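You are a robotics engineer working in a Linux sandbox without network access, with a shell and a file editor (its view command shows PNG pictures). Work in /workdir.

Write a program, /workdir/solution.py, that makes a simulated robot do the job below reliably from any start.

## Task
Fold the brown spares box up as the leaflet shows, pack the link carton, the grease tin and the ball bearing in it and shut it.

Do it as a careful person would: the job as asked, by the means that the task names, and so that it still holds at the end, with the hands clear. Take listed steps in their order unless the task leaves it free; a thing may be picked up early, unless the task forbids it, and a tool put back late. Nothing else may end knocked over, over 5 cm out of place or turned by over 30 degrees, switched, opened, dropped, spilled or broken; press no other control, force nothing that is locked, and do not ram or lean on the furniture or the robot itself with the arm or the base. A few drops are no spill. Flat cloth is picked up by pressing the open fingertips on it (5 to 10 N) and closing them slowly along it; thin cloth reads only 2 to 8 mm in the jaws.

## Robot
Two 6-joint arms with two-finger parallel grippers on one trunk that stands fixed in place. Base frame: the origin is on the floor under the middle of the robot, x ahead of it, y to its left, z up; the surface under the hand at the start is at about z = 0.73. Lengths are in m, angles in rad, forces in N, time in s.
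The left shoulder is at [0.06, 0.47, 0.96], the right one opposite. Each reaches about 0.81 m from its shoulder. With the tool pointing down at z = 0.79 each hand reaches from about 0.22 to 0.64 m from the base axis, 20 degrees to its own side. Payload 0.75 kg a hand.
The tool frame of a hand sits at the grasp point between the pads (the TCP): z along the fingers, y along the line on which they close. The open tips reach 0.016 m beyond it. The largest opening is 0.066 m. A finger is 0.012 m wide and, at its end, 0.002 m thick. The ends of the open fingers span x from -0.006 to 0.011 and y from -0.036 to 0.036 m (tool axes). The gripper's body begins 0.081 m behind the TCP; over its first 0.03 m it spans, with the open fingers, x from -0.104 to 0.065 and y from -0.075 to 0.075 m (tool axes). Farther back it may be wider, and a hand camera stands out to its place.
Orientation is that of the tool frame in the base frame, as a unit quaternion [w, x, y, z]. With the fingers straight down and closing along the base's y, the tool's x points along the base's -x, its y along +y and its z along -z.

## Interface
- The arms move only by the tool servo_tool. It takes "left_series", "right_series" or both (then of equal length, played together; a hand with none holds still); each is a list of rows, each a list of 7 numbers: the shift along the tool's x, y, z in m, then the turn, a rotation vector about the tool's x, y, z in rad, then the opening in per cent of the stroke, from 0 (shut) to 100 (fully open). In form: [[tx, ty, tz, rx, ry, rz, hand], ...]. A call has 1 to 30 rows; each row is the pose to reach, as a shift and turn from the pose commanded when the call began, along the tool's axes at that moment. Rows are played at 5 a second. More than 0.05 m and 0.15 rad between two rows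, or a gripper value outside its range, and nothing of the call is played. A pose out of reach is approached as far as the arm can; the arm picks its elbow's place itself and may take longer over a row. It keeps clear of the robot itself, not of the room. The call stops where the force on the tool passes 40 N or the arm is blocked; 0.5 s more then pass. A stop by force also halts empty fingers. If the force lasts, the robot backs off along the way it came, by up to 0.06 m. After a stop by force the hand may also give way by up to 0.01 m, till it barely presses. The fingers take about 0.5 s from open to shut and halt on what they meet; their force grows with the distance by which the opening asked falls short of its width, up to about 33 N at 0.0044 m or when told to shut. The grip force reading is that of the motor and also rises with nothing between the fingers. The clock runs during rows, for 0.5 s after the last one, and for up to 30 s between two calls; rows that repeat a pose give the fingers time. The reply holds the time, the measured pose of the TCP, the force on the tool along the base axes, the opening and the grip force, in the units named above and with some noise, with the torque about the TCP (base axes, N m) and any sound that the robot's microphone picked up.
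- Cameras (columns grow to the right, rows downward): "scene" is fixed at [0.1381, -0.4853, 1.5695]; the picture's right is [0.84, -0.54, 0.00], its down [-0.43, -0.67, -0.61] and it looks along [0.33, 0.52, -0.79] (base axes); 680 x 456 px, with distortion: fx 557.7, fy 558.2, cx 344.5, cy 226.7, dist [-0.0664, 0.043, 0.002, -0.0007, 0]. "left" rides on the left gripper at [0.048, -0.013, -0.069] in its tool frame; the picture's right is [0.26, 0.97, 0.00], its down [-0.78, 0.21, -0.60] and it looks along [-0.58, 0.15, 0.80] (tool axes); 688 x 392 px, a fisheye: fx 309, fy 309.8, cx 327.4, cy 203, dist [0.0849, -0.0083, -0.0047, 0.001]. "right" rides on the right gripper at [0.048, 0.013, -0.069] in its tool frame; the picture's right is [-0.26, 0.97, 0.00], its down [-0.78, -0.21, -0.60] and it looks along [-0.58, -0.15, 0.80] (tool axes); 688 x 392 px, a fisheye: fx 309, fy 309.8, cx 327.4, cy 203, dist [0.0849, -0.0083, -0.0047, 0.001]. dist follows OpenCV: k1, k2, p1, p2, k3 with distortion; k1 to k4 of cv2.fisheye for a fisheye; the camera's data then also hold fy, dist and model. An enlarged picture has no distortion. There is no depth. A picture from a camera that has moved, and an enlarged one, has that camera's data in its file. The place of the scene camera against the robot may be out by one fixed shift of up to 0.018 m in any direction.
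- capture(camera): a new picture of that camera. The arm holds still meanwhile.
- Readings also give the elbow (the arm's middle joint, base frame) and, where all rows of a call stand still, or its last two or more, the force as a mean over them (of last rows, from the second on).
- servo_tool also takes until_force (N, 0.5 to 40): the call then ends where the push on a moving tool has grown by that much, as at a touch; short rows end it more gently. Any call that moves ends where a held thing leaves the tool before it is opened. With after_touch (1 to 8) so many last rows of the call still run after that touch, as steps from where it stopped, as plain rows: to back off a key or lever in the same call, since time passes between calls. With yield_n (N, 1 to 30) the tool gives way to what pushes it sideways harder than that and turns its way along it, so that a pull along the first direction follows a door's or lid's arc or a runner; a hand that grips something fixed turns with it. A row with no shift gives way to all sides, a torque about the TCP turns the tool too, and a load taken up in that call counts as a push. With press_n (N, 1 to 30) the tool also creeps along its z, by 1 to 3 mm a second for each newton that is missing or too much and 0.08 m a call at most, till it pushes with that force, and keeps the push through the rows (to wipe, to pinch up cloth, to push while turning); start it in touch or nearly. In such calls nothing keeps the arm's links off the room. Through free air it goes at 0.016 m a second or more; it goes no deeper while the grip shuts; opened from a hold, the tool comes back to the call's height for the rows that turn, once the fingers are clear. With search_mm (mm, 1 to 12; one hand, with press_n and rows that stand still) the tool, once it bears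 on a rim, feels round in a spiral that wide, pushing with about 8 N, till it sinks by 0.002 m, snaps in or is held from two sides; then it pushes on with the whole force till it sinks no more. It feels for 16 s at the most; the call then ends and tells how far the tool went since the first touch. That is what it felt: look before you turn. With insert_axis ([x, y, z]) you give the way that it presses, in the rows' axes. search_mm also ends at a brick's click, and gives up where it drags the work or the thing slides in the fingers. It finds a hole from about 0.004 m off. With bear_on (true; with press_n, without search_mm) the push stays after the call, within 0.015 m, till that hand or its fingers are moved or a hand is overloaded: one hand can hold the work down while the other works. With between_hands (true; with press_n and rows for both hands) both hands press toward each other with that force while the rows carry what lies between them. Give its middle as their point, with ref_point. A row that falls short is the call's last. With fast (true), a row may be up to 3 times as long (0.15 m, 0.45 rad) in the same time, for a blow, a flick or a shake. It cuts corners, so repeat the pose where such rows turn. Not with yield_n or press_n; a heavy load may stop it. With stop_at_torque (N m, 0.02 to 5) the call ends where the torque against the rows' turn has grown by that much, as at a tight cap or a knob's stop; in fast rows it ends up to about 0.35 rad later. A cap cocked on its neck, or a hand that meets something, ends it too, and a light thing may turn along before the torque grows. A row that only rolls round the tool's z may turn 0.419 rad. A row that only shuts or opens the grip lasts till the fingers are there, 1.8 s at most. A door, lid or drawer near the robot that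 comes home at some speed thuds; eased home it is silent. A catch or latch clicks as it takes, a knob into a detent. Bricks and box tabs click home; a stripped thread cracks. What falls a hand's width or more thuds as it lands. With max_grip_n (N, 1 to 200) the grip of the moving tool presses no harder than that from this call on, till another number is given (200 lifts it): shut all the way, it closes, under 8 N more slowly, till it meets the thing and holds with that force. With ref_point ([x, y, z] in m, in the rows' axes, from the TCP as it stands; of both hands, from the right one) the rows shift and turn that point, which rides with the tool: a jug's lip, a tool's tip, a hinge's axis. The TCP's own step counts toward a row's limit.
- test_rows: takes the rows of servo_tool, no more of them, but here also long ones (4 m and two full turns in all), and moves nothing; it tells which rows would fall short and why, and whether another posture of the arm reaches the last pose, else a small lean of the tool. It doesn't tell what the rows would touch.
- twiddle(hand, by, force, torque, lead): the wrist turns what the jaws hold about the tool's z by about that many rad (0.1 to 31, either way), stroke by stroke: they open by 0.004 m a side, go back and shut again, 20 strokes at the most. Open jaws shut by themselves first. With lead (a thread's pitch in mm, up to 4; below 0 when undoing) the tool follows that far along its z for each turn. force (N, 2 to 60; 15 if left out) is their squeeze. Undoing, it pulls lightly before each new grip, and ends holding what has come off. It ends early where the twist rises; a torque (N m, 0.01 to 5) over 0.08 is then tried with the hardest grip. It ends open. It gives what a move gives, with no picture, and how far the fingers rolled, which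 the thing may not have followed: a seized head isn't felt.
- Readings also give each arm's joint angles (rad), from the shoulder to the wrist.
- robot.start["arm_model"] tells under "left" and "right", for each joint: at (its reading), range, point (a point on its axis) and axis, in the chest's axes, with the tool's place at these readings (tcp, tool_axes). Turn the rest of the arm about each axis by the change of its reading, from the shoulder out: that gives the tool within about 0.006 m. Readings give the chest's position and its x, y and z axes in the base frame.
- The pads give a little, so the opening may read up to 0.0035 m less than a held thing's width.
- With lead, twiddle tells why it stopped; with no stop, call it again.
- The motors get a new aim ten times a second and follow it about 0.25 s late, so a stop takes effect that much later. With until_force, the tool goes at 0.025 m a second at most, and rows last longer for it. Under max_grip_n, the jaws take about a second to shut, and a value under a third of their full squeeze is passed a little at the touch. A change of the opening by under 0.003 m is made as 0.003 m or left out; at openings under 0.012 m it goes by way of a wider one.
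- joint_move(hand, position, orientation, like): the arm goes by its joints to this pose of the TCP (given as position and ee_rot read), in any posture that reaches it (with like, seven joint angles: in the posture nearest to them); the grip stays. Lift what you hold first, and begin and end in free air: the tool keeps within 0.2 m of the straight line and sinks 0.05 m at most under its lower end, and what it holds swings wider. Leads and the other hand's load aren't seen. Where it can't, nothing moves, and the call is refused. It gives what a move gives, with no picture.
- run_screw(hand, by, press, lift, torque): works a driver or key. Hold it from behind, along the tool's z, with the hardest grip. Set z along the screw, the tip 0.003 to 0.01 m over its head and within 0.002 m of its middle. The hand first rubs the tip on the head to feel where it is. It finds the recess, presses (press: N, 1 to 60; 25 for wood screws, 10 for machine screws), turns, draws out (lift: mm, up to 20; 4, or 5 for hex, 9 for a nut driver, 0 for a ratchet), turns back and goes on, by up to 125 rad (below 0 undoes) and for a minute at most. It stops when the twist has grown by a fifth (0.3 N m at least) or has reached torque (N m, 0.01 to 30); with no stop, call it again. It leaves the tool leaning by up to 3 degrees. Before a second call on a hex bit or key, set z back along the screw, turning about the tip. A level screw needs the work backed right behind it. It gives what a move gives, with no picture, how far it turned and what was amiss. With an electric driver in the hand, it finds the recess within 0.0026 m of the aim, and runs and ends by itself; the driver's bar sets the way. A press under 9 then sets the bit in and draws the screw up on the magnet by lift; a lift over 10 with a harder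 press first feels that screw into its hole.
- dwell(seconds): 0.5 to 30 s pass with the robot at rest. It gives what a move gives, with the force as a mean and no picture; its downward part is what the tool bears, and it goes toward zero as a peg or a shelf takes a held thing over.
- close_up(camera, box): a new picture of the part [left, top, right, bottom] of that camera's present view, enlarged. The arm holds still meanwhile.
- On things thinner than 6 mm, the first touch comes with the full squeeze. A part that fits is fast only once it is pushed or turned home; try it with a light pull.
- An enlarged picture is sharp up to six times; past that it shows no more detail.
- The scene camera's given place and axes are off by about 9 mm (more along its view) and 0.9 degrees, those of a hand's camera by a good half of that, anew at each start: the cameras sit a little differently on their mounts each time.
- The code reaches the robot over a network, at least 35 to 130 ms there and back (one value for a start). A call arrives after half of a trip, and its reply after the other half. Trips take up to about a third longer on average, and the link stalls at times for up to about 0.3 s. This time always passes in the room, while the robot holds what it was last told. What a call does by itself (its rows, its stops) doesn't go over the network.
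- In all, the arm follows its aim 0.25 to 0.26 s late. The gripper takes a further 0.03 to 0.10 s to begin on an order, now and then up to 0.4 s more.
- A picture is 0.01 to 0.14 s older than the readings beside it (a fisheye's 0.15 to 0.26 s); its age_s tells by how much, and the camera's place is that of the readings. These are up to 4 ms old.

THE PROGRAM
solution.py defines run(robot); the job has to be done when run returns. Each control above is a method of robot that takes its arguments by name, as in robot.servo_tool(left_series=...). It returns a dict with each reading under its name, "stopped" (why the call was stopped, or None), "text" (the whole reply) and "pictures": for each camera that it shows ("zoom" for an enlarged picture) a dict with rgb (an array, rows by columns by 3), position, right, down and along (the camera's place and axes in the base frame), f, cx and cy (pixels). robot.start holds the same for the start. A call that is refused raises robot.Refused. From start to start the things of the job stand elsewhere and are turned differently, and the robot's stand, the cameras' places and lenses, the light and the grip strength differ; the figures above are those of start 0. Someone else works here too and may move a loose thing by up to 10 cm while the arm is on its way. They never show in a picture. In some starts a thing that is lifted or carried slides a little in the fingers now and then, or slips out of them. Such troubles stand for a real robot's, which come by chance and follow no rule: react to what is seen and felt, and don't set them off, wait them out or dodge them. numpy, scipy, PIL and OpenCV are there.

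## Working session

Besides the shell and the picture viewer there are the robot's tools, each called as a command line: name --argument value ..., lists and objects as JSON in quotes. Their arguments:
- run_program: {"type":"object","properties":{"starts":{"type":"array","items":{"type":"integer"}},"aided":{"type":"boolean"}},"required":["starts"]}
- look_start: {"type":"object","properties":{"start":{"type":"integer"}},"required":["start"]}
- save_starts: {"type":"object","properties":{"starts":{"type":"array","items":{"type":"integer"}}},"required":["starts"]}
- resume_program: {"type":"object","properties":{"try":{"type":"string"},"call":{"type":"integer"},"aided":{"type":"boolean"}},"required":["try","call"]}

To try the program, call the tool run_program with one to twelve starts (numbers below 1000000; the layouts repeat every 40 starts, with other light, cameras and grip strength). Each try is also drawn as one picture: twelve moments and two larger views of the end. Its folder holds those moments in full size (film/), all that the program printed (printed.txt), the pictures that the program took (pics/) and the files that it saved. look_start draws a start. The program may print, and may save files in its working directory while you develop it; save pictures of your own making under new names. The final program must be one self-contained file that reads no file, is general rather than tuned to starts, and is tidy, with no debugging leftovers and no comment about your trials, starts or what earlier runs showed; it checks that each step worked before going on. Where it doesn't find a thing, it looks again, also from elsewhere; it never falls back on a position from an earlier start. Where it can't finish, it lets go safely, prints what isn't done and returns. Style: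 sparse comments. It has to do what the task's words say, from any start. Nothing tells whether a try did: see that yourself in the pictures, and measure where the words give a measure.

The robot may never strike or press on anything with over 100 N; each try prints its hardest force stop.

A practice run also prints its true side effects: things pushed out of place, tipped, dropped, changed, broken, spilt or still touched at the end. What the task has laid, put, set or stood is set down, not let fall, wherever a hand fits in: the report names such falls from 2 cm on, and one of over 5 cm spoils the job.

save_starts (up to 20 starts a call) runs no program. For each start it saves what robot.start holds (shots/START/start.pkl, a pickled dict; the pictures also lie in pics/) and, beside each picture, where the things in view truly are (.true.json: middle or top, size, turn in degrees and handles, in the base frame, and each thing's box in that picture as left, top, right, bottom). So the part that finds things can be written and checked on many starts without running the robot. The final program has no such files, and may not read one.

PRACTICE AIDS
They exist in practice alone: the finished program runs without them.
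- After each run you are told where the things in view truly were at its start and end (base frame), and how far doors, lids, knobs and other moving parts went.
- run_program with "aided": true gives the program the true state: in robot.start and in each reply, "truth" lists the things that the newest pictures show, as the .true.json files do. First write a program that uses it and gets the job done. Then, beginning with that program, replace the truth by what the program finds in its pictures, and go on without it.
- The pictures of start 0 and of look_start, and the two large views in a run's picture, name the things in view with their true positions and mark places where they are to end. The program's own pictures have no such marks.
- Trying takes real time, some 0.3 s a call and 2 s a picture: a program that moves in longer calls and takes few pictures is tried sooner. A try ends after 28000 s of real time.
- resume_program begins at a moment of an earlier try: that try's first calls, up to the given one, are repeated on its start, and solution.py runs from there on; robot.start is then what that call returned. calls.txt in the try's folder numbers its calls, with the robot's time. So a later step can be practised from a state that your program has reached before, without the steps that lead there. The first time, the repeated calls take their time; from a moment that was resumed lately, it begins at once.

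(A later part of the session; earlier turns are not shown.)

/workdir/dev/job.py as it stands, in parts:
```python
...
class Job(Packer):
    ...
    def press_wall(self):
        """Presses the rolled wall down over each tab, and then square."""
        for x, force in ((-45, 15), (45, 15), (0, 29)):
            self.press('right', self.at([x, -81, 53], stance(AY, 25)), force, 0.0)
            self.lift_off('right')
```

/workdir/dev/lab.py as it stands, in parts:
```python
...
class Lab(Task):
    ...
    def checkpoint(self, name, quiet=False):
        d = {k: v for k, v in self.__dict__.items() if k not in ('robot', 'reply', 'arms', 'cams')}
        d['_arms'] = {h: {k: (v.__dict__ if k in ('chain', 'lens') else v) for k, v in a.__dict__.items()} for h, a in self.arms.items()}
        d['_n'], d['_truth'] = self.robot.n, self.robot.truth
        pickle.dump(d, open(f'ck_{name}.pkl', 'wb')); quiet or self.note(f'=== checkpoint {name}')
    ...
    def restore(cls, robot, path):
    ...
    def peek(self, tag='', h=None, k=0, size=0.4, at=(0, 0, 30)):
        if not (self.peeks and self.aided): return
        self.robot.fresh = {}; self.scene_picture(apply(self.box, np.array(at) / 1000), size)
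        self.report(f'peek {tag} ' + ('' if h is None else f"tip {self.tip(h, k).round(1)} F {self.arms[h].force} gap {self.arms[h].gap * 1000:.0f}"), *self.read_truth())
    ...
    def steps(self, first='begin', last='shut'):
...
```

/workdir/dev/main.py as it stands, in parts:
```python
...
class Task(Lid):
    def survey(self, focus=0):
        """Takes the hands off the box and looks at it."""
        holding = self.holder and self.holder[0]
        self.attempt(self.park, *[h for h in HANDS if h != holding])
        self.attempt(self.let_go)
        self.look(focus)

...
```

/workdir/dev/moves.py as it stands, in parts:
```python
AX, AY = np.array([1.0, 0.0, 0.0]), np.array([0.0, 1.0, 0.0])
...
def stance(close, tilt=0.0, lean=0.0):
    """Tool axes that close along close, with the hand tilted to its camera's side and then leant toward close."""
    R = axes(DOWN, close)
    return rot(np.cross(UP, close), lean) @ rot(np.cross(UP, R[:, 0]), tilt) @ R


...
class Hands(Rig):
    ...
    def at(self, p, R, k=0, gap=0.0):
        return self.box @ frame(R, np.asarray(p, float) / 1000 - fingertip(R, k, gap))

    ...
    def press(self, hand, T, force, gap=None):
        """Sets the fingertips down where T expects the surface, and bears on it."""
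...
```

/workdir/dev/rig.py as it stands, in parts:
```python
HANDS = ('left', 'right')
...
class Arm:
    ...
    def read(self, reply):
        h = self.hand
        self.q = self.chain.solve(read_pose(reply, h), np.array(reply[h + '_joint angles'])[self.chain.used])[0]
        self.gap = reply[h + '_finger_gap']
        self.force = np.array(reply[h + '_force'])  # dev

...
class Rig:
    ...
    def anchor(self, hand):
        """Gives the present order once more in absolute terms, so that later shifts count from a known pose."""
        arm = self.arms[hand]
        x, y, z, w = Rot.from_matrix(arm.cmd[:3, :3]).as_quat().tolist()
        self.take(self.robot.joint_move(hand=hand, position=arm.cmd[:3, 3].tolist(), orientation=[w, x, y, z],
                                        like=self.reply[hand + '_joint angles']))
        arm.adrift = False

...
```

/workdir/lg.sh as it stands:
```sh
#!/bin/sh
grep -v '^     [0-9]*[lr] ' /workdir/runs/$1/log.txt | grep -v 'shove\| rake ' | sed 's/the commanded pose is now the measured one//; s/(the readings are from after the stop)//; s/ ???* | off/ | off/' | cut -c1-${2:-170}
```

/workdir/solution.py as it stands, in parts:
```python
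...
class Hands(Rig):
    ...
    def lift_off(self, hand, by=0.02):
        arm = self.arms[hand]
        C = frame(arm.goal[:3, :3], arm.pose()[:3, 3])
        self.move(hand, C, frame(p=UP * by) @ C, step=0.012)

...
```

```bash
cd /workdir; sed -n 1,151p dev/lab.py | grep -v '^\s*$' | cut -c1-190 | sed -n '30,140p'
```

```text
            return r
        return call
class Lab(Task):
    STEPS = ('begin', 'raise_panels', 'fold_sides', 'fold_ears', 'fold_front', 'crease_ears', 'pack', 'raise_lid_panels', 'fold_lid_panels', 'shut')
    trace = ''; peeks = True; shown = {}
    def note(self, text): log(f'[{self.robot.n} {self.robot.t:.0f}s] {text}')
    @property
    def aided(self): return bool(self.robot.truth)
    def checkpoint(self, name, quiet=False):
        d = {k: v for k, v in self.__dict__.items() if k not in ('robot', 'reply', 'arms', 'cams')}
        d['_arms'] = {h: {k: (v.__dict__ if k in ('chain', 'lens') else v) for k, v in a.__dict__.items()} for h, a in self.arms.items()}
        d['_n'], d['_truth'] = self.robot.n, self.robot.truth
        pickle.dump(d, open(f'ck_{name}.pkl', 'wb')); quiet or self.note(f'=== checkpoint {name}')
    @classmethod
    def restore(cls, robot, path):
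        d = pickle.load(open(path, 'rb')); g = cls.__new__(cls)
        def mk(c, dd):
            o = c.__new__(c); o.__dict__.update(dd); return o
        g.__dict__.update({k: v for k, v in d.items() if k[0] != '_'})
        g.robot, g.reply = Spy(robot), robot.start
        g.robot.n = d['_n']; g.robot.truth = {**d['_truth'], **g.robot.truth}
        g.arms = {h: mk(Arm, {k: mk(Chain, v) if k == 'chain' else mk(Camera, v) if k == 'lens' else v for k, v in a.items()}) for h, a in d['_arms'].items()}
        g.__dict__.setdefault('sought', {}); g.__dict__.setdefault('packed', list(THINGS) if 'front' not in g.loose and g.box[1, 3] < -0.09 else [])
        return g
    def scene_picture(self, centre, width):
        if 'scene_' not in self.__dict__:
            self.scene_ = {k: v for k, v in Camera(self.robot.capture(camera='scene')['pictures']['scene']).__dict__.items()}
        scene = Camera.__new__(Camera); scene.__dict__.update(self.scene_)
        rows, cols = scene.rgb.shape[:2]; u, v = scene.project(centre)
        w = min(width * scene.f[0] / np.linalg.norm(scene.T[:3, 3] - centre), cols) / 2; h = w * rows / cols
        u, v = np.clip(u, w, cols - w), np.clip(v, h, rows - h)
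        self.robot.close_up(camera='scene', box=[int(u - w), int(v - h), int(u + w), int(v + h)])
    def read_truth(self):
        """True pose (refined from the pivots) and angles, from the freshest pictures."""
        fresh = {NAMES[n[17:]]: t for n, t in self.robot.fresh.items() if n[17:] in NAMES}
        self.true_angles = A = {**getattr(self, 'true_angles', {}), **{n: t['now'] for n, t in fresh.items()}}
        b = self.robot.truth['brown spares box']; B = planar(*b['centre'][:2], b['yaw'])
        use = [n for n in fresh if n in PIVOTS]
        if len(use) > 4 and not b['tilt']:
            P = np.array([on_panel(n, *PIVOTS[n], A)[:2] for n in use]); Q = np.array([fresh[n]['pivot'][:2] for n in use])
            p, q = P - P.mean(0), Q - Q.mean(0); yaw = np.degrees(np.arctan2((p[:, 0] * q[:, 1] - p[:, 1] * q[:, 0]).sum(), (p * q).sum()))
            B = planar(*(Q.mean(0) - rot(UP, yaw)[:2, :2] @ P.mean(0)), yaw)
        self.__dict__.setdefault('gauge', self.box @ inv(B))
        return self.gauge @ B, A, [n for n in NAMES.values() if n not in fresh], b
    def report(self, tag, B, A, missing, b, before=None):
        d = inv(self.box if before is None else before) @ B
        changed = {n: v for n, v in A.items() if abs(v - self.shown.get(n, 0)) > 1.5}; self.shown = {**self.shown, **changed}
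        self.note(f"  {tag} | " + ' '.join(f'{n}={v:.0f}' for n, v in sorted(changed.items())) + f" | off {d[0, 3] * 1000:.0f} {d[1, 3] * 1000:.0f} {yaw_of(d):.1f}"
                  + (f" z{b['centre'][2] * 1000 - 731:.0f} tilt{b['tilt']}" if b['tilt'] or b['centre'][2] > 0.7325 else ''))
    def keep(self, kind, **kw):
        with open('views.pkl', 'ab') as f: pickle.dump(dict(kind=kind, n=self.robot.n, **kw), f)
    def hand_picture(self, hand):
        cam = super().hand_picture(hand); cam.meta = (self.robot.file, cam.T, self.arms[hand].mount, self.arms[hand].gap); self.cams = {**getattr(self, 'cams', {}), hand: cam.meta}; return c
    def stow(self, *a):
        if 'gauge' not in self.__dict__:
            self.note(f'edges {np.round(self.edges, 3)} views {[(a, b, float(c)) for a, b, c in self.views if c > 5 or b < 100]}')
            if self.aided: self.robot.fresh = {}; self.scene_picture(apply(self.box, [0, 0.07, 0]), 0.5); self.read_truth()
            else: self.gauge = np.eye(4)
        super().stow(*a)
    def survey(self, focus=0):
        if self.aided: self.robot.fresh = {}; self.scene_picture(apply(self.box, [0, focus / 1000, 0.02]), 0.5); self.early = self.read_truth()[2]
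        super().survey(focus); self.checkpoint(str(self.robot.n), True)
    def look(self, focus=0, hands=HANDS, loose=None):
        self.robot.fresh, self.cams, before, hoped = {}, {}, (self.box, dict(self.angles)), dict(self.hoped)
        try: super().look(focus, hands, loose)
        finally:
            tag = f'look ({self.box[0, 3]:.3f} {self.box[1, 3]:.3f} {yaw_of(self.box):.0f})'
            if self.aided:
                t = list(self.read_truth()); t[2] = [n for n in t[2] if n in getattr(self, 'early', t[2])]; self.early = list(NAMES.values())
                A = {**t[1], 'bend': t[1].get('top', 0) + t[1].get('inner', 0)}; d = inv(t[0]) @ self.box
                wrong = ' '.join(f'{n}:{self.angles[n]:.0f}/{A[n]:.0f}' for n in self.loose if n in A and n not in t[2] and abs(A[n] - self.angles[n]) > 4.5)
                self.report(tag + (f' WRONG {wrong}' if wrong else '') + (f' POSE {(d[:2, 3] * 1000).round(1)} {yaw_of(d):.1f}' if stride(d, np.eye(4), 0.0035, 0.02) > 1 else ''), *t, before
            else:
                t = (self.box, {n: a for n, a in self.angles.items() if n != 'bend'}, [], dict(tilt=0, centre=[0, 0, 0])); self.report(tag, *t, before[0])
            self.keep('box', cams=self.cams, before=before, hoped=hoped, loose=loose or self.loose, box=t[0], angles=dict(t[1]), missing=t[2], focus=focus, aided=self.aided)
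    def peek(self, tag='', h=None, k=0, size=0.4, at=(0, 0, 30)):
        if not (self.peeks and self.aided): return
        self.robot.fresh = {}; self.scene_picture(apply(self.box, np.array(at) / 1000), size)
        self.report(f'peek {tag} ' + ('' if h is None else f"tip {self.tip(h, k).round(1)} F {self.arms[h].force} gap {self.arms[h].gap * 1000:.0f}"), *self.read_truth())
    def true_things(self):
        return {n: self.gauge @ planar(*t['centre'][:2], t['yaw']) for n, t in self.robot.fresh.items() if n in THINGS}
    def overviews(self, *a):
        for cam in super().overviews(*a):
            if 'gauge' in self.__dict__: self.keep('things', cam=cam.meta, things=self.true_things(), box=self.box)
            yield cam
    def find_things(self, names, *a):
        n = self.robot.n; super().find_things(names, *a)
        for name in names:
            if name in self.robot.truth:
                t = self.robot.truth[name]; d = (self.things[name] - self.gauge @ planar(*t['centre'][:2], 0))[:2, 3] * 1000
                if np.abs(d).max() > 8: self.note(f'WRONG {name} {d.round()} true {t["centre"]} tilt {t.get("tilt")}')
        if self.robot.n - n > 5: self.note(f'    found after {self.robot.n - n} calls')
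    def hover(self, name, f):
        self.robot.fresh = {}; r = super().hover(name, f)
        self.keep('thing', cam=self.cams['right'], name=name, things=self.true_things(), box=self.box)
        if r is None: self.note(f'MOVED? {name} from {self.things[name][:2, 3].round(3)} true {self.robot.truth.get(name, {}).get("centre")}')
        return r
    def play(self, paths, **kw):
        try: super().play(paths, **kw)
        finally:
            for h in paths:
                if h[0] in self.trace:
                    a = self.arms[h]; e = np.degrees(rotvec(a.goal[:3, :3].T @ a.pose()[:3, :3]))
                    f = lambda v: ','.join(f'{x:.1f}' for x in v)
                    log(f"     {self.robot.n}{h[0]} {f(self.tip(h, -1))} / {f(self.tip(h, 1))} g{a.gap * 1000:.1f}/{self.reply[h + '_grip_force']:.0f} F{','.join(f'{x:.0f}' for x in a.force)
    def pry(self, *a, **k):
        self.trace = 'l'
        try: super().pry(*a, **k)
        finally: self.trace = ''
    def steps(self, first='begin', last='shut'):
        S = self.STEPS
```

```bash
cd /workdir; cat > tp.py <<'E'
import re,glob,sys
for d in sorted(glob.glob('runs/*')):
    n=int(d.split('/')[1][:3])
    if n<int(sys.argv[1]): continue
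    try: L=open(d+'/log.txt').read().split('\n')
    except: continue
    out=[];on=False;A={}
    for l in L:
        ch=dict(re.findall(r' (top|inner)=(-?\d+)',l)); A.update(ch)
        if 'roll the inner' in l: on=True
        m=re.search(r'checkpoint (\w+)',l)
        if on and m and m[1] in('fold_front','crease_ears','pack','fold_lid_panels','shut'): out.append(f"|{m[1][-5:]}:{A.get('top')}")
        elif on and 'top' in ch:
            t=re.search(r'(peek \S+|look)',l); out.append(f"{t[1].replace('peek ','')}={ch['top']}")
    if len(out)>3: print(d[5:],' '.join(out))
E
python3 tp.py 91 | cut -c1-230
```

```text
091_start43 (87,=50 (89,=27 (90,=73 out=78 look=91 |_ears:91 |pack:91 |anels:91 look=89 |shut:89
091_start44 (87,=51 (89,=64 (90,=80 look=91 |_ears:91 |pack:91 |anels:91 look=88 |shut:88
091_start45 (87,=50 (89,=37 (90,=61 out=79 look=91 |_ears:91 |pack:91 look=88
091_start46 (87,=50 (89,=28 (90,=76 out=79 look=87 |_ears:87 look=85 |pack:85 |anels:85 |shut:85
091_start48 (87,=54 (89,=33 (90,=88 out=81 look=92 |_ears:92 |pack:92 look=90 |anels:90 |shut:90
091_start50 (87,=50 (89,=27 (90,=74 out=80 look=90 |_ears:90 |pack:90 |anels:90 |shut:90 look=87
099_start45 (87,=50 (89,=34 look=54 (87,=50 (89,=78 (90,=90 out=80 look=92 |_ears:92 |pack:92 |anels:92 |shut:92 look=89
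100_start51 (87,=52 (89,=73 (90,=87 out=80 look=91 |_ears:91 |pack:91 look=90 |anels:90 |shut:90
100_start52 (87,=53 (89,=87 (90,=97 out=80 look=95 |_ears:95 |pack:95 look=92 |anels:92 |shut:92
100_start53 (87,=50 (89,=27 (90,=70 out=78 look=90 |_ears:90 |pack:90 look=87 |anels:87 |shut:87
100_start55 (87,=58 (89,=98 out=80 look=95 |_ears:95 |pack:95 look=92 |anels:92 |shut:92
100_start58 (87,=51 (89,=32 (90,=73 out=77 look=85 |_ears:85 |pack:85 look=83 |anels:83 |shut:83
100_start59 (87,=52 (89,=28 (90,=88 out=81 look=91 |_ears:91 |pack:91 look=89 |anels:89 |shut:89
100_start61 (87,=52 (89,=29 (90,=87 out=80 look=91 |_ears:91 |pack:91 |anels:91 |shut:91 look=89
100_start62 (87,=54 (89,=30 (90,=83 out=81 look=92 |_ears:92 |pack:92 look=90 |anels:90 |shut:90
103_start56 (87,=53 (89,=72 (90,=87 out=81 look=91 |_ears:91 |pack:91 |anels:91 look=89 |shut:89
103_start57 (87,=52 (89,=28 (90,=90 out=81 look=90 |_ears:90 |pack:90
106_start69 (87,=49 (89,=32 (90,=82 out=80 look=91 |_ears:91 |pack:91 |anels:91 |shut:91 look=88
106_start73 (87,=52 (89,=28 (90,=79 look=93 |_ears:93 |pack:93 look=90 |anels:90 look=88 |shut:88
106_start76 (87,=47 (89,=67 (90,=76 look=87 |_ears:87 |pack:87 |anels:87 look=84 |shut:84
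```

```bash
cd /workdir; grep -n "    def press" -A26 dev/moves.py; grep -n "def lift_off" -A8 dev/moves.py; grep -n "^def stance" -A10 dev/*.py; grep -n "^def fingertip" -A10 dev/*.py; sed -n '/def steps/,$p' dev/lab.py | cut -c1-200; cat mk.sh; grep -n "'top'\|'inner'" dev/model.py | cut -c1-200
```

```text
64:    def press(self, hand, T, force, gap=None):
65-        """Sets the fingertips down where T expects the surface, and bears on it."""
66-        arm = self.arms[hand]
67-        self.travel(hand, frame(p=UP * 0.025) @ T, gap)
68-        self.settle(hand, frame(p=UP * 0.007) @ T)
69-        self.move(hand, frame(p=DOWN * 0.002) @ T, step=0.005, hold=1)
70-        C = frame(T[:3, :3], arm.pose()[:3, 3])
71-        if force:
72-            self.move(hand, C, push=DOWN * force, hold=1)
73-        return C
74-
75-    def lift_off(self, hand, by=0.02):
76-        arm = self.arms[hand]
77-        C = frame(arm.goal[:3, :3], arm.pose()[:3, 3])
78-        self.move(hand, C, frame(p=UP * by) @ C, step=0.012)
79-
80-    def let_go(self):
81-        """The holding hand leaves the box along its fingers."""
82-        if self.holder:
83-            hand, self.holder = self.holder[0], None
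84-            self.lift_off(hand, 0.008)
85-            self.move(hand, self.arms[hand].goal @ frame(p=[0, 0, -0.03]), step=0.015)
86-
87-    def back_off(self):
88-        """Both hands let go of whatever they touch."""
89-        holding, self.holder = self.holder and self.holder[0], None
90-        for hand in sorted(HANDS, key=lambda h: h == holding):
75:    def lift_off(self, hand, by=0.02):
76-        arm = self.arms[hand]
77-        C = frame(arm.goal[:3, :3], arm.pose()[:3, 3])
78-        self.move(hand, C, frame(p=UP * by) @ C, step=0.012)
79-
80-    def let_go(self):
81-        """The holding hand leaves the box along its fingers."""
82-        if self.holder:
83-            hand, self.holder = self.holder[0], None
dev/moves.py:7:def stance(close, tilt=0.0, lean=0.0):
dev/moves.py-8-    """Tool axes that close along close, with the hand tilted to its camera's side and then leant toward close."""
dev/moves.py-9-    R = axes(DOWN, close)
dev/moves.py-10-    return rot(np.cross(UP, close), lean) @ rot(np.cross(UP, R[:, 0]), tilt) @ R
dev/moves.py-11-
dev/moves.py-12-
dev/moves.py-13-def fingertip(R, k, gap):
dev/moves.py-14-    """From the TCP to the middle of finger k's end (0: between the fingers), at the height of its lower corner."""
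dev/moves.py-15-    return R @ [0.0033, k * gap / 2, TIP] - UP * 0.00485 * abs(R[2, 0])
dev/moves.py-16-
dev/moves.py-17-
dev/moves.py:13:def fingertip(R, k, gap):
dev/moves.py-14-    """From the TCP to the middle of finger k's end (0: between the fingers), at the height of its lower corner."""
dev/moves.py-15-    return R @ [0.0033, k * gap / 2, TIP] - UP * 0.00485 * abs(R[2, 0])
dev/moves.py-16-
dev/moves.py-17-
dev/moves.py-18-class Hands(Rig):
dev/moves.py-19-    """Moves that are given in mm in the box's frame."""
dev/moves.py-20-    holder = None
dev/moves.py-21-
dev/moves.py-22-    def at(self, p, R, k=0, gap=0.0):
dev/moves.py-23-        return self.box @ frame(R, np.asarray(p, float) / 1000 - fingertip(R, k, gap))
    def steps(self, first='begin', last='shut'):
        S = self.STEPS
        for step in S[S.index(first):S.index(last) + 1]:
            try:
                if step != 'begin': self.checkpoint(step)
                getattr(self, step)()
            except (Trouble, self.robot.Refused) as e:
                self.note(f'FAILED {step}: {e}'); print('FAILED', step, e); return
            except Exception:
                traceback.print_exc(); return
        self.checkpoint('end'); print('done', self.robot.n, round(self.robot.t))
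#!/bin/sh
cd /workdir; (for f in core model vision sight things kin rig calib moves eyes pack job lid main "$@"; do cat dev/$f.py; echo; echo; done) > solution.py; python3 -m py_compile solution.py && echo built
10:        'top': ('front', (0, -136.6), (-1, 0), [(-78.5, -143.3), (78.5, -143.3), (78.5, -136.6), (-78.5, -136.6)], []),
11:        'inner': ('top', (0, -143.3), (-1, 0),
```

```bash
cd /workdir; python3 - <<'E'
s=open('dev/job.py').read()
s=s.replace("""force, 0.0)
            self.lift_off('right')
""","""force, 0.0)
            self.peek(f'pressed {x}', 'right', 0, 0.3, (0, -80, 40))
            self.lift_off('right')
            self.peek('off', 'right', 0, 0.3, (0, -80, 40))
""")
open('dev/job.py','w').write(s)
E
cat > dev/x.py <<'E'
def run(robot):
    g = Lab(Spy(robot)); g.steps('begin', 'fold_front'); g.checkpoint('walled')
E
./mk.sh lab x
```

```text
built
```

run_program --starts '[80,100,121]' --aided true

```text
start 80: the program ran to its end; ended at 849 s after 402 calls; force stops 0; side effects: none; picture: runs/120_start80/film.png
truly, at the start (base frame, m): brown spares box middle [0.383, 0.051, 0.731], turned 5.0 degrees; link carton middle [0.605, -0.185, 0.739], turned -106.0 degrees; brown spares box inside top [0.383, 0.053, 0.733], turned 5.0 degrees; grease tin middle [0.434, -0.265, 0.739], turned 164.0 degrees; ball bearing middle [0.607, -0.281, 0.739], turned -152.0 degrees; brown spares box left side middle [0.277, 0.042, 0.731], turned to 0.0 degrees (shut 90.0, open 0.0); brown spares box left front ear middle [0.287, -0.07, 0.731], turned to -0.0 degrees (shut 90.0, open 0.0); brown spares box front wall middle [0.393, -0.06, 0.731], turned to -0.0 degrees (shut 90.0, open 0.0); brown spares box left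 back ear middle [0.268, 0.153, 0.731], turned to 0.0 degrees (shut 90.0, open 0.0); brown spares box wall top middle [0.395, -0.088, 0.731], turned to -0.0 degrees (shut 90.0, open 0.0); brown spares box back wall middle [0.374, 0.163, 0.731], turned to -0.0 degrees (shut 90.0, open 0.0); brown spares box inner wall middle [0.398, -0.116, 0.731], turned to -0.0 degrees (shut 90.0, open 0.0); wheel fork middle [0.404, -0.489, 0.751], turned -88.0 degrees; brown spares box right side middle [0.49, 0.06, 0.731], turned to 0.0 degrees (shut 90.0, open 0.0); wheel fork middle [0.274, -0.487, 0.751], turned -92.0 degrees; brown spares box right front ear middle [0.499, -0.052, 0.731], turned to -0.0 degrees (shut 90.0, open 0.0)
truly, at the end (base frame, m): brown spares box middle [0.407, 0.092, 0.732], turned -1.0 degrees; link carton middle [0.417, -0.243, 0.739], turned -106.0 degrees; brown spares box inside top [0.407, 0.093, 0.733], turned -1.0 degrees; grease tin middle [0.296, -0.242, 0.739], turned 164.0 degrees; ball bearing middle [0.533, -0.243, 0.739], turned -152.0 degrees; wheel fork middle [0.274, -0.487, 0.751], turned -92.0 degrees; wheel fork middle [0.274, -0.561, 0.751], turned -87.0 degrees; polish bottle middle [0.4, 0.618, 0.77], turned -90.0 degrees; felt wheel middle [0.322, 0.654, 0.739], turned 90.0 degrees; wheel fork middle [0.404, -0.489, 0.751], turned -88.0 degrees; wheel fork middle [0.404, -0.559, 0.751], turned -93.0 degrees; compound bar middle [0.405, 0.689, 0.766], turned -98.0 degrees; brown spares box lid flap middle [0.416, 0.412, 0.732], turned to 0.0 degrees (shut 90.0, open 0.0); brown spares box left lid wing middle [0.317, 0.315, 0.732], turned to 0.1 degrees (shut 90.0, open 0.0); felt wheel middle [0.322, 0.737, 0.739], turned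 90.0 degrees; compound bar middle [0.405, 0.757, 0.766], turned -84.0 degrees
truly, parts that move: brown spares box left side turns from 90 (shut) to 0 (open) degrees: 0 at the start, 0 to 156.1 on the way, 89.2 at the end; brown spares box left front ear turns from 90 (shut) to 0 (open) degrees: -0 at the start, -62.9 to 141.9 on the way, 89.6 at the end; brown spares box front wall turns from 90 (shut) to 0 (open) degrees: -0 at the start, -0.1 to 92.2 on the way, 89.4 at the end; brown spares box left back ear turns from 90 (shut) to 0 (open) degrees: 0 at the start, -62.9 to 142.4 on the way, 73.7 at the end; brown spares box wall top turns from 90 (shut) to 0 (open) degrees: -0 at the start, -0 to 104 on the way, 89.5 at the end; brown spares box back wall turns from 90 (shut) to 0 (open) degrees: -0 at the start, -0.1 to 0.2 on the way, -0 at the end; brown spares box inner wall turns from 90 (shut) to 0 (open) degrees: -0 at the start, -0 to 114.2 on the way, 89.7 at the end; brown spares box right side turns from 90 (shut) to 0 (open) degrees: 0 at the start, 0 to 158.7 on the way, 89.2 at the end
done 402 849

start 100: the program ran to its end; ended at 838 s after 418 calls; force stops 0; side effects: none; picture: runs/120_start100/film.png
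truly, at the start (base frame, m): brown spares box middle [0.39, 0.158, 0.731], turned -10.0 degrees; link carton middle [0.448, -0.13, 0.739], turned -144.0 degrees; brown spares box inside top [0.39, 0.16, 0.733], turned -10.0 degrees; grease tin middle [0.343, -0.183, 0.739], turned -11.0 degrees; ball bearing middle [0.312, -0.093, 0.739], turned 134.0 degrees; brown spares box left side middle [0.285, 0.176, 0.731], turned to -0.0 degrees (shut 90.0, open 0.0); brown spares box inner wall middle [0.361, -0.007, 0.731], turned to 0.0 degrees (shut 90.0, open 0.0); brown spares box back wall middle [0.409, 0.268, 0.731], turned to -0.0 degrees (shut 90.0, open 0.0); brown spares box right side middle [0.495, 0.14, 0.731], turned to 0.0 degrees (shut 90.0, open 0.0); brown spares box front wall middle [0.371, 0.048, 0.731], turned to -0.0 degrees (shut 90.0, open 0.0); brown spares box wall top middle [0.366, 0.02, 0.731], turned to -0.0 degrees (shut 90.0, open 0.0); brown spares box left back ear middle [0.304, 0.286, 0.731], turned to 0.0 degrees (shut 90.0, open 0.0); brown spares box right back ear middle [0.514, 0.249, 0.731], turned to 0.0 degrees (shut 90.0, open 0.0); brown spares box left front ear middle [0.266, 0.066, 0.731], turned to -0.0 degrees (shut 90.0, open 0.0); brown spares box right front ear middle [0.476, 0.029, 0.731], turned to -0.0 degrees (shut 90.0, open 0.0); box leaflet middle [0.659, 0.18, 0.873], turned -90.0 degrees
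truly, at the end (base frame, m): brown spares box middle [0.418, 0.097, 0.732], turned -1.0 degrees; link carton middle [0.534, -0.232, 0.739], turned -145.0 degrees; brown spares box inside top [0.418, 0.099, 0.733], turned -1.0 degrees; grease tin middle [0.42, -0.231, 0.739], turned -12.0 degrees; ball bearing middle [0.308, -0.23, 0.739], turned 134.0 degrees; wheel fork middle [0.274, -0.461, 0.751], turned -87.0 degrees; wheel fork middle [0.274, -0.387, 0.751], turned -92.0 degrees; wheel fork middle [0.404, -0.459, 0.751], turned -93.0 degrees; wheel fork middle [0.404, -0.389, 0.751], turned -88.0 degrees; brown spares box lid flap middle [0.425, 0.417, 0.732], turned to 0.0 degrees (shut 90.0, open 0.0); brown spares box left lid wing middle [0.326, 0.32, 0.732], turned to 0.1 degrees (shut 90.0, open 0.0); brown spares box lid middle [0.423, 0.315, 0.731], turned to -0.0 degrees (shut 90.0, open 0.0); brown spares box right lid wing middle [0.519, 0.316, 0.732], turned to 0.1 degrees (shut 90.0, open 0.0); brown spares box left back ear middle [0.365, 0.19, 0.757], turned to 72.2 degrees (shut 90.0, open 0.0); skate leaflet middle [0.629, -0.71, 0.863], turned -90.0 degrees; brown spares box back wall middle [0.421, 0.209, 0.732], turned to -0.0 degrees (shut 90.0, open 0.0)
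truly, parts that move: brown spares box left side turns from 90 (shut) to 0 (open) degrees: -0 at the start, -0 to 156.2 on the way, 89.2 at the end; brown spares box inner wall turns from 90 (shut) to 0 (open) degrees: 0 at the start, 0 to 110.8 on the way, 88.5 at the end; brown spares box back wall turns from 90 (shut) to 0 (open) degrees: -0 at the start, -0 to 0.1 on the way, -0 at the end; brown spares box right side turns from 90 (shut) to 0 (open) degrees: 0 at the start, 0 to 158.3 on the way, 89.2 at the end; brown spares box front wall turns from 90 (shut) to 0 (open) degrees: -0 at the start, -0.1 to 92.1 on the way, 89.4 at the end; brown spares box wall top turns from 90 (shut) to 0 (open) degrees: -0 at the start, -0 to 104.4 on the way, 90.7 at the end; brown spares box left back ear turns from 90 (shut) to 0 (open) degrees: 0 at the start, -63.3 to 139.7 on the way, 72.2 at the end; brown spares box right back ear turns from 90 (shut) to 0 (open) degrees: 0 at the start, -69.8 to 137.9 on the way, 71.3 at the end
done 418 838

start 121: the program ran to its end; ended at 783 s after 408 calls; force stops 0; side effects: none; picture: runs/120_start121/film.png
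truly, at the start (base frame, m): brown spares box middle [0.433, 0.145, 0.731], turned -10.0 degrees; link carton middle [0.551, -0.076, 0.739], turned -150.0 degrees; brown spares box inside top [0.434, 0.147, 0.733], turned -10.0 degrees; grease tin middle [0.52, -0.209, 0.739], turned -54.0 degrees; ball bearing middle [0.391, -0.121, 0.739], turned 62.0 degrees; brown spares box left side middle [0.329, 0.164, 0.731], turned to -0.0 degrees (shut 90.0, open 0.0); brown spares box left front ear middle [0.309, 0.054, 0.731], turned to -0.0 degrees (shut 90.0, open 0.0); brown spares box front wall middle [0.413, 0.035, 0.731], turned to -0.0 degrees (shut 90.0, open 0.0); brown spares box wall top middle [0.408, 0.007, 0.731], turned to -0.0 degrees (shut 90.0, open 0.0); brown spares box inner wall middle [0.403, -0.02, 0.731], turned to 0.0 degrees (shut 90.0, open 0.0); brown spares box left back ear middle [0.349, 0.274, 0.731], turned to 0.0 degrees (shut 90.0, open 0.0); brown spares box back wall middle [0.453, 0.255, 0.731], turned to -0.0 degrees (shut 90.0, open 0.0); brown spares box right side middle [0.538, 0.126, 0.731], turned to -0.0 degrees (shut 90.0, open 0.0); brown spares box right front ear middle [0.518, 0.015, 0.731], turned to -0.0 degrees (shut 90.0, open 0.0); brown spares box right back ear middle [0.558, 0.236, 0.731], turned to 0.0 degrees (shut 90.0, open 0.0); brown spares box left lid wing middle [0.378, 0.38, 0.731], turned to 0.0 degrees (shut 90.0, open 0.0)
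truly, at the end (base frame, m): brown spares box middle [0.418, 0.09, 0.732], turned -2.0 degrees; link carton middle [0.572, -0.233, 0.739], turned -150.0 degrees; brown spares box inside top [0.418, 0.092, 0.733], turned -2.0 degrees; grease tin middle [0.458, -0.234, 0.739], turned -54.0 degrees; ball bearing middle [0.346, -0.231, 0.739], turned 62.0 degrees; wheel fork middle [0.324, -0.461, 0.751], turned -87.0 degrees; wheel fork middle [0.324, -0.387, 0.751], turned -92.0 degrees; wheel fork middle [0.454, -0.459, 0.751], turned -93.0 degrees; brown spares box lid flap middle [0.431, 0.41, 0.732], turned to 0.1 degrees (shut 90.0, open 0.0); brown spares box left lid wing middle [0.331, 0.316, 0.732], turned to 0.1 degrees (shut 90.0, open 0.0); wheel fork middle [0.454, -0.389, 0.751], turned -88.0 degrees; polish bottle middle [0.45, 0.718, 0.77], turned -90.0 degrees; felt wheel middle [0.372, 0.754, 0.739], turned 90.0 degrees; brown spares box lid middle [0.427, 0.308, 0.731], turned to -0.0 degrees (shut 90.0, open 0.0); compound bar middle [0.455, 0.789, 0.766], turned -98.0 degrees; brown spares box right lid wing middle [0.524, 0.308, 0.732], turned to 0.1 degrees (shut 90.0, open 0.0)
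truly, parts that move: brown spares box left side turns from 90 (shut) to 0 (open) degrees: -0 at the start, -0 to 154.6 on the way, 89.4 at the end; brown spares box left front ear turns from 90 (shut) to 0 (open) degrees: -0 at the start, -58.3 to 134.6 on the way, 89.6 at the end; brown spares box front wall turns from 90 (shut) to 0 (open) degrees: -0 at the start, -0.1 to 92.4 on the way, 89.4 at the end; brown spares box wall top turns from 90 (shut) to 0 (open) degrees: -0 at the start, -0 to 100.3 on the way, 91.8 at the end; brown spares box inner wall turns from 90 (shut) to 0 (open) degrees: 0 at the start, -0.2 to 115.2 on the way, 87.4 at the end; brown spares box left back ear turns from 90 (shut) to 0 (open) degrees: 0 at the start, -58.2 to 141.3 on the way, 72.7 at the end; brown spares box back wall turns from 90 (shut) to 0 (open) degrees: -0 at the start, -0.1 to -0 on the way, 0 at the end; brown spares box right side turns from 90 (shut) to 0 (open) degrees: -0 at the start, -0 to 159 on the way, 89.4 at the end
done 408 783
```

```bash
cd /workdir; for s in 80 100 121; do echo == $s; ./lg.sh 120_start$s 150 | sed -n '/peek out/,$p'; done
```

```text
== 80
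[369 807s]   peek out tip [-50.9 -53.1  88.1] F [-0.1 -0.5 -1.6] gap 25 | inner=99 top=80 | off -1 2 0.0
[376 814s]   peek pressed -45 tip [-44.3 -80.1  54. ] F [ 1.3  1.9 14.2] gap 0 |  | off -1 2 0.0
[378 816s]   peek off tip [-42.9 -81.2  73.7] F [-0.1  0.7 -2.2] gap 0 |  | off -1 2 0.1
[383 821s]   peek pressed 45 tip [ 45.6 -79.   53.2] F [-0.6 -2.5 13.2] gap 0 |  | off -1 2 0.1
[385 823s]   peek off tip [ 46.1 -78.6  74.1] F [-0.3  0.5 -2. ] gap 0 |  | off -1 2 0.1
[390 828s]   peek pressed 0 tip [  1.  -81.3  53. ] F [ 1.9  4.3 31. ] gap 0 | inner=90 top=89 | off -1 2 0.1
[392 830s]   peek off tip [  2.  -81.7  72.8] F [ 0.3 -0.4 -1.9] gap 0 |  | off -1 2 0.1
[402 849s]     fit 0.95
[402 849s]   look (0.411 0.095 -1) WRONG bend:139/179 |  | off -0 2 0.0
[402 849s] === checkpoint end
[402 849s] === checkpoint walled
== 100
[387 799s]   peek out tip [-50.6 -67.2  72.7] F [ 2.3  6.6 -2.3] gap 26 | front=90 inner=98 | off 3 -1 1.0
[392 804s]   peek pressed -45 tip [-43.6 -80.4  53.2] F [ 2.3  3.1 13.4] gap 0 | inner=96 | off 3 -0 1.0
[394 806s]   peek off tip [-43.2 -79.7  73.7] F [ 0.6  0.3 -2.7] gap 0 |  | off 3 -0 1.0
[399 811s]   peek pressed 45 tip [ 45.7 -80.1  52.9] F [ 3.7  5.4 15.2] gap 0 | inner=95 top=85 | off 2 -0 0.9
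[401 813s]   peek off tip [ 45.6 -80.9  71.7] F [ 1.  -0.2 -2.7] gap 0 |  | off 2 -1 0.9
[408 820s]   peek pressed 0 tip [  1.1 -79.4  51.9] F [ 4.9  5.  26.2] gap 0 | inner=89 top=90 | off 2 -1 0.9
[410 822s]   peek off tip [  0.6 -78.8  72.2] F [-0.6 -0.1 -2.8] gap 0 |  | off 2 -1 0.9
[418 838s]     fit 0.95
[418 838s]   look (0.412 0.093 -2) WRONG bend:123/179 |  | off 3 -1 1.0
[418 838s] === checkpoint end
[418 838s] === checkpoint walled
== 121
[374 741s]   peek out tip [-45.5 -52.9  85.7] F [ 0.5  0.4 -1.1] gap 25 | front=90 inner=102 top=78 | off 1 -1 0.1
  TEXT 381 heard: click, click
[382 749s]   peek pressed -45 tip [-45.  -79.1  52.3] F [ 2.8  4.  11.6] gap 0 | inner=98 top=81 | off 1 -1 0.1
[384 751s]   peek off tip [-45.2 -75.9  76.6] F [ 1.8  3.3 -1.8] gap 0 |  | off 1 -1 0.1
[389 756s]   peek pressed 45 tip [ 45.6 -81.4  53.9] F [ 3.3  1.9 15.7] gap 0 |  | off 1 -1 0.1
[391 758s]   peek off tip [ 45.2 -80.9  75.1] F [ 0.4  1.7 -1.5] gap 0 |  | off 1 -1 0.1
[396 763s]   peek pressed 0 tip [  0.8 -80.6  52.7] F [ 2.8  8.6 32.4] gap 0 | inner=89 top=91 | off 1 -1 0.1
[398 765s]   peek off tip [  0.5 -80.2  72.9] F [ 0.3  0.4 -1.7] gap 0 | inner=87 | off 1 -1 0.1
[408 783s]     fit 0.95
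[408 783s]   look (0.411 0.092 -2) WRONG bend:136/179 |  | off 2 -2 0.0
[408 783s] === checkpoint end
[408 783s] === checkpoint walled
```

```bash
cd /workdir; cat mkx.py; c(){ awk -v a=$2 -v b=$3 '$1>=a && $1<=b {d=$2-p; if ($4=="capture") printf "[%d C %.0f] ", $1, $2; else printf "%.1f ", d} {p=$2}' runs/$1/calls.txt; echo; }; c 120_start80 355 402; for s in 80 100 121; do echo $s; c 119_start$s 325 425; done
```

```text
"""mkx.py run:checkpoint[:code] ... -> dev/x.py that resumes each; whole runs use steps()."""
import sys,pickle,os,re
rows=[]
for a in sys.argv[1:]:
    run,ck,*code=a.split(':',2); path=f'/workdir/runs/{run}/ck_{ck}.pkl'; n=pickle.load(open(path,'rb'))['_n']
    t=float([l for l in open(f'runs/{run}/calls.txt') if l.split()[0]==str(n)][0].split()[1])
    rows.append((t,path,code[0] if code else f"g.steps('{ck}')")); print(run,'call',n,'t',t)
open('dev/x.py','w').write(f'''RESUMES = {rows!r}
def run(robot):
    t = robot.start['time']
    if t < 1: return Lab(Spy(robot)).steps()
    _, path, code = min(RESUMES, key=lambda r: abs(r[0] - t)); g = Lab.restore(robot, path); log(path, t)
    try: exec(code, {{**globals(), "g": g}})
    except Exception as e: print(repr(e))
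''')
os.system('./mk.sh lab x')
1.6 0.8 2.0 1.0 0.1 1.2 1.6 1.7 1.8 1.8 1.6 1.7 1.4 1.2 0.1 0.8 0.9 1.8 0.8 1.2 1.4 0.1 1.7 0.1 1.6 0.8 1.2 1.5 0.1 1.6 0.1 1.6 0.9 1.2 1.8 0.1 2.0 0.1 0.2 5.4 1.8 1.1 1.4 0.8 3.7 [400 C 845] [401 C 845] 3.5 
80
[325 C 734] 3.5 5.9 0.8 1.2 1.8 4.5 2.6 1.1 1.2 1.2 1.7 2.5 0.8 1.6 1.7 1.4 1.4 0.8 1.1 1.4 2.1 1.6 1.9 1.8 1.6 1.6 1.5 1.6 1.2 0.8 0.9 1.8 0.8 0.8 0.8 1.2 1.5 1.6 1.6 0.8 1.2 1.4 1.7 1.4 0.8 1.2 1.8 2.8 5.3 2.0 1.0 1.4 0.9 3.6 [380 C 826] [381 C 826] 3.5 6.2 0.8 0.9 1.4 1.6 4.3 2.2 2.6 2.1 2.8 2.2 2.7 2.0 4.6 1.1 1.8 4.6 3.9 [401 C 878] [402 C 878] 3.4 4.2 [405 C 885] 4.0 3.9 [408 C 893] [409 C 894] 3.5 4.9 0.8 0.8 1.2 1.7 3.4 1.6 1.0 4.5 3.8 [421 C 921] [422 C 921] 3.5 4.1 [425 C 929] 
100
2.1 1.4 1.8 1.0 1.7 1.6 1.6 1.9 1.8 1.6 1.4 1.2 1.4 0.8 0.8 0.8 1.2 1.4 1.6 1.6 0.8 0.8 0.8 1.2 1.4 1.7 1.4 0.8 1.2 1.8 2.0 5.5 1.8 1.0 4.3 [360 C 822] [361 C 822] 3.6 15.5 0.9 0.8 1.4 1.6 4.2 2.3 2.7 2.1 2.8 2.2 2.6 2.0 4.6 1.0 1.9 4.7 3.9 [381 C 883] [382 C 883] 3.6 4.2 [385 C 891] 3.9 3.9 [388 C 899] [389 C 899] 3.5 4.8 0.8 1.8 1.6 3.4 4.0 0.8 0.8 0.8 1.4 1.6 1.6 1.0 1.8 1.6 1.0 4.4 5.1 3.8 [410 C 945] [411 C 945] 3.4 4.1 [414 C 953] 1.7 [416 C 954] 5.1 [418 C 960] [419 C 960] 0.9 0.8 0.8 1.4 2.0 2.2 
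121
4.4 2.7 0.9 1.2 1.2 1.6 2.0 1.6 1.4 1.7 0.8 1.5 1.7 1.6 1.6 1.8 1.8 1.5 1.4 1.2 0.8 0.8 1.4 0.8 0.8 0.8 1.2 1.3 1.6 1.6 0.8 0.9 1.2 1.4 1.6 1.4 0.7 1.0 0.8 1.3 1.8 2.2 5.4 1.9 1.0 1.4 0.8 3.8 [373 C 784] [374 C 784] 3.4 15.3 0.8 1.4 1.6 4.2 2.2 2.6 2.0 2.8 2.2 2.6 2.2 4.7 0.9 1.8 4.7 3.8 [393 C 843] [394 C 843] 3.4 4.3 [397 C 851] 3.9 3.8 [400 C 859] [401 C 859] 3.4 4.9 0.8 0.7 0.8 1.2 1.6 3.4 4.0 0.8 0.8 1.4 1.6 1.6 1.0 1.8 1.5 1.0 4.4 5.1 3.8 [423 C 904] [424 C 904] 3.5 
```

```bash
cd /workdir; for p in "80 382" "100 362" "121 375"; do set -- $p; grep "^$2 " runs/119_start$1/calls.txt; done; cat > dev/x.py <<'E'
def run(robot):
    t = robot.start['time']
    s = min(((829.5, 80), (825.5, 100), (787.5, 121)), key=lambda r: abs(r[0] - t))[1]
    g = Lab.restore(robot, f'/workdir/runs/120_start{s}/ck_walled.pkl'); g.shown = {}
    for h in HANDS: g.anchor(h)
    g.survey()
    for y in (-82, -80):
        g.press('right', g.at([0, y, 53], stance(AY, 25)), 29, 0.0)
        g.peek(f'pressed {y}', 'right', 0, 0.3, (0, -80, 40))
        g.lift_off('right')
    g.survey()
E
./mk.sh lab x; grep -n "def anchor" -A14 dev/rig.py
```

```text
382 829.7 s servo_tool
362 825.8 s servo_tool
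375 787.0 s servo_tool
built
88:    def anchor(self, hand):
89-        """Gives the present order once more in absolute terms, so that later shifts count from a known pose."""
90-        arm = self.arms[hand]
91-        x, y, z, w = Rot.from_matrix(arm.cmd[:3, :3]).as_quat().tolist()
92-        self.take(self.robot.joint_move(hand=hand, position=arm.cmd[:3, 3].tolist(), orientation=[w, x, y, z],
93-                                        like=self.reply[hand + '_joint angles']))
94-        arm.adrift = False
95-
96-    def grip_limit(self, hands, grip):
97-        """A limit on the grip is lifted only once the jaws have let go: told to shut, they would squeeze in full."""
98-        arms = [self.arms[h] for h in hands]
99-        if not grip and not any(arm.gentle and arm.grip > 0 for arm in arms):
100-            return {}
101-        for arm in arms:
102-            arm.gentle = bool(grip)
```

resume_program --try "119_start80" --call 382 --aided true

```text
start 80: the program ran to its end; ended at 873 s after 27 calls; force stops 0; side effects: none; picture: runs/121_start80/film.png
truly, at the start (base frame, m): brown spares box middle [0.383, 0.051, 0.731], turned 5.0 degrees; link carton middle [0.605, -0.185, 0.739], turned -106.0 degrees; brown spares box inside top [0.383, 0.053, 0.733], turned 5.0 degrees; grease tin middle [0.434, -0.265, 0.739], turned 164.0 degrees; ball bearing middle [0.607, -0.281, 0.739], turned -152.0 degrees; brown spares box left side middle [0.277, 0.042, 0.731], turned to 0.0 degrees (shut 90.0, open 0.0); brown spares box left front ear middle [0.287, -0.07, 0.731], turned to -0.0 degrees (shut 90.0, open 0.0); brown spares box front wall middle [0.393, -0.06, 0.731], turned to -0.0 degrees (shut 90.0, open 0.0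); brown spares box left back ear middle [0.268, 0.153, 0.731], turned to 0.0 degrees (shut 90.0, open 0.0); brown spares box wall top middle [0.395, -0.088, 0.731], turned to -0.0 degrees (shut 90.0, open 0.0); brown spares box back wall middle [0.374, 0.163, 0.731], turned to -0.0 degrees (shut 90.0, open 0.0); brown spares box inner wall middle [0.398, -0.116, 0.731], turned to -0.0 degrees (shut 90.0, open 0.0); wheel fork middle [0.404, -0.489, 0.751], turned -88.0 degrees; brown spares box right side middle [0.49, 0.06, 0.731], turned to 0.0 degrees (shut 90.0, open 0.0); wheel fork middle [0.274, -0.487, 0.751], turned -92.0 degrees; brown spares box right front ear middle [0.499, -0.052, 0.731], turned to -0.0 degrees (shut 90.0, open 0.0)
truly, at the end (base frame, m): brown spares box middle [0.407, 0.09, 0.732], turned -2.0 degrees; link carton middle [0.415, -0.243, 0.739], turned -106.0 degrees; brown spares box inside top [0.407, 0.092, 0.733], turned -2.0 degrees; grease tin middle [0.294, -0.244, 0.739], turned 164.0 degrees; ball bearing middle [0.531, -0.244, 0.739], turned -152.0 degrees; wheel fork middle [0.274, -0.487, 0.751], turned -92.0 degrees; wheel fork middle [0.274, -0.561, 0.751], turned -87.0 degrees; polish bottle middle [0.4, 0.618, 0.77], turned -90.0 degrees; felt wheel middle [0.322, 0.654, 0.739], turned 90.0 degrees; wheel fork middle [0.404, -0.489, 0.751], turned -88.0 degrees; wheel fork middle [0.404, -0.559, 0.751], turned -93.0 degrees; compound bar middle [0.405, 0.689, 0.766], turned -98.0 degrees; brown spares box lid flap middle [0.42, 0.41, 0.732], turned to 0.1 degrees (shut 90.0, open 0.0); brown spares box left lid wing middle [0.32, 0.315, 0.732], turned to 0.1 degrees (shut 90.0, open 0.0); felt wheel middle [0.322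, 0.737, 0.739], turned 90.0 degrees; compound bar middle [0.405, 0.757, 0.766], turned -84.0 degrees
truly, parts that move: brown spares box left side turns from 90 (shut) to 0 (open) degrees: 0 at the start, 0 to 157.6 on the way, 89.3 at the end; brown spares box left front ear turns from 90 (shut) to 0 (open) degrees: -0 at the start, -67.7 to 139.6 on the way, 89.6 at the end; brown spares box front wall turns from 90 (shut) to 0 (open) degrees: -0 at the start, -0.1 to 92.1 on the way, 89.4 at the end; brown spares box left back ear turns from 90 (shut) to 0 (open) degrees: 0 at the start, -67.7 to 143.2 on the way, 73.7 at the end; brown spares box wall top turns from 90 (shut) to 0 (open) degrees: -0 at the start, -0 to 100.5 on the way, 91.3 at the end; brown spares box back wall turns from 90 (shut) to 0 (open) degrees: -0 at the start, -1.7 to 0.5 on the way, -0.1 at the end; brown spares box inner wall turns from 90 (shut) to 0 (open) degrees: -0 at the start, -0 to 116.2 on the way, 87.9 at the end; brown spares box right side turns from 90 (shut) to 0 (open) degrees: 0 at the start, 0 to 158.8 on the way, 89.3 at the end
```

```bash
cd /workdir; ./lg.sh 121_start80 260
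```

```text
[409 839s]     fit 0.91
[409 839s]   look (0.410 0.093 -2) | bear+=71 bear-=74 fear+=90 fear-=90 front=90 inner=101 side+=89 side-=89 top=78 | off -1 -2 -1.1
[416 850s]   peek pressed -82 tip [  1.3 -82.4  53.3] F [ 3.   3.3 28.8] gap 0 | back=-2 inner=91 top=88 | off 0 3 0.5 z3 tilt2
[422 858s]   peek pressed -80 tip [  0.1 -79.8  51. ] F [ 1.9  2.  28.2] gap 0 | inner=88 top=91 | off -0 1 0.1
[429 873s]     fit 0.91
[429 873s]   look (0.411 0.094 -2) | back=-0 | off -0 1 0.2
```

resume_program --try "119_start100" --call 362 --aided true

```text
start 100: the program ran to its end; ended at 868 s after 26 calls; force stops 0; side effects: none; picture: runs/122_start100/film.png
truly, at the start (base frame, m): brown spares box middle [0.39, 0.158, 0.731], turned -10.0 degrees; link carton middle [0.448, -0.13, 0.739], turned -144.0 degrees; brown spares box inside top [0.39, 0.16, 0.733], turned -10.0 degrees; grease tin middle [0.343, -0.183, 0.739], turned -11.0 degrees; ball bearing middle [0.312, -0.093, 0.739], turned 134.0 degrees; brown spares box left side middle [0.285, 0.176, 0.731], turned to -0.0 degrees (shut 90.0, open 0.0); brown spares box inner wall middle [0.361, -0.007, 0.731], turned to 0.0 degrees (shut 90.0, open 0.0); brown spares box back wall middle [0.409, 0.268, 0.731], turned to -0.0 degrees (shut 90.0, open 0.0); brown spares box right side middle [0.495, 0.14, 0.731], turned to 0.0 degrees (shut 90.0, open 0.0); brown spares box front wall middle [0.371, 0.048, 0.731], turned to -0.0 degrees (shut 90.0, open 0.0); brown spares box wall top middle [0.366, 0.02, 0.731], turned to -0.0 degrees (shut 90.0, open 0.0); brown spares box left back ear middle [0.304, 0.286, 0.731], turned to 0.0 degrees (shut 90.0, open 0.0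); brown spares box right back ear middle [0.514, 0.249, 0.731], turned to 0.0 degrees (shut 90.0, open 0.0); brown spares box left front ear middle [0.266, 0.066, 0.731], turned to -0.0 degrees (shut 90.0, open 0.0); brown spares box right front ear middle [0.476, 0.029, 0.731], turned to -0.0 degrees (shut 90.0, open 0.0); box leaflet middle [0.659, 0.18, 0.873], turned -90.0 degrees
truly, at the end (base frame, m): brown spares box middle [0.416, 0.096, 0.732], turned -2.0 degrees; link carton middle [0.534, -0.231, 0.739], turned -145.0 degrees; brown spares box inside top [0.416, 0.098, 0.733], turned -2.0 degrees; grease tin middle [0.419, -0.233, 0.739], turned -11.0 degrees; ball bearing middle [0.306, -0.228, 0.739], turned 134.0 degrees; wheel fork middle [0.274, -0.461, 0.751], turned -87.0 degrees; wheel fork middle [0.274, -0.387, 0.751], turned -92.0 degrees; wheel fork middle [0.404, -0.459, 0.751], turned -93.0 degrees; wheel fork middle [0.404, -0.389, 0.751], turned -88.0 degrees; brown spares box lid flap middle [0.429, 0.416, 0.732], turned to 0.0 degrees (shut 90.0, open 0.0); brown spares box left lid wing middle [0.328, 0.321, 0.732], turned to 0.1 degrees (shut 90.0, open 0.0); brown spares box lid middle [0.425, 0.314, 0.731], turned to 0.1 degrees (shut 90.0, open 0.0); brown spares box right lid wing middle [0.521, 0.313, 0.732], turned to 0.1 degrees (shut 90.0, open 0.0); brown spares box left back ear middle [0.364, 0.19, 0.757], turned to 71.8 degrees (shut 90.0, open 0.0); skate leaflet middle [0.629, -0.71, 0.863], turned -90.0 degrees; brown spares box back wall middle [0.42, 0.208, 0.732], turned to -0.2 degrees (shut 90.0, open 0.0)
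truly, parts that move: brown spares box left side turns from 90 (shut) to 0 (open) degrees: -0 at the start, -0 to 156.2 on the way, 89.2 at the end; brown spares box inner wall turns from 90 (shut) to 0 (open) degrees: 0 at the start, 0 to 117.9 on the way, 89.4 at the end; brown spares box back wall turns from 90 (shut) to 0 (open) degrees: -0 at the start, -1.7 to -0 on the way, -0.2 at the end; brown spares box right side turns from 90 (shut) to 0 (open) degrees: 0 at the start, 0 to 158.5 on the way, 89.2 at the end; brown spares box front wall turns from 90 (shut) to 0 (open) degrees: -0 at the start, -0.1 to 92.5 on the way, 89.4 at the end; brown spares box wall top turns from 90 (shut) to 0 (open) degrees: -0 at the start, -0 to 105.3 on the way, 89.8 at the end; brown spares box left back ear turns from 90 (shut) to 0 (open) degrees: 0 at the start, -63.2 to 139.2 on the way, 71.8 at the end; brown spares box right back ear turns from 90 (shut) to 0 (open) degrees: 0 at the start, -70.3 to 141.2 on the way, 72.5 at the end
```

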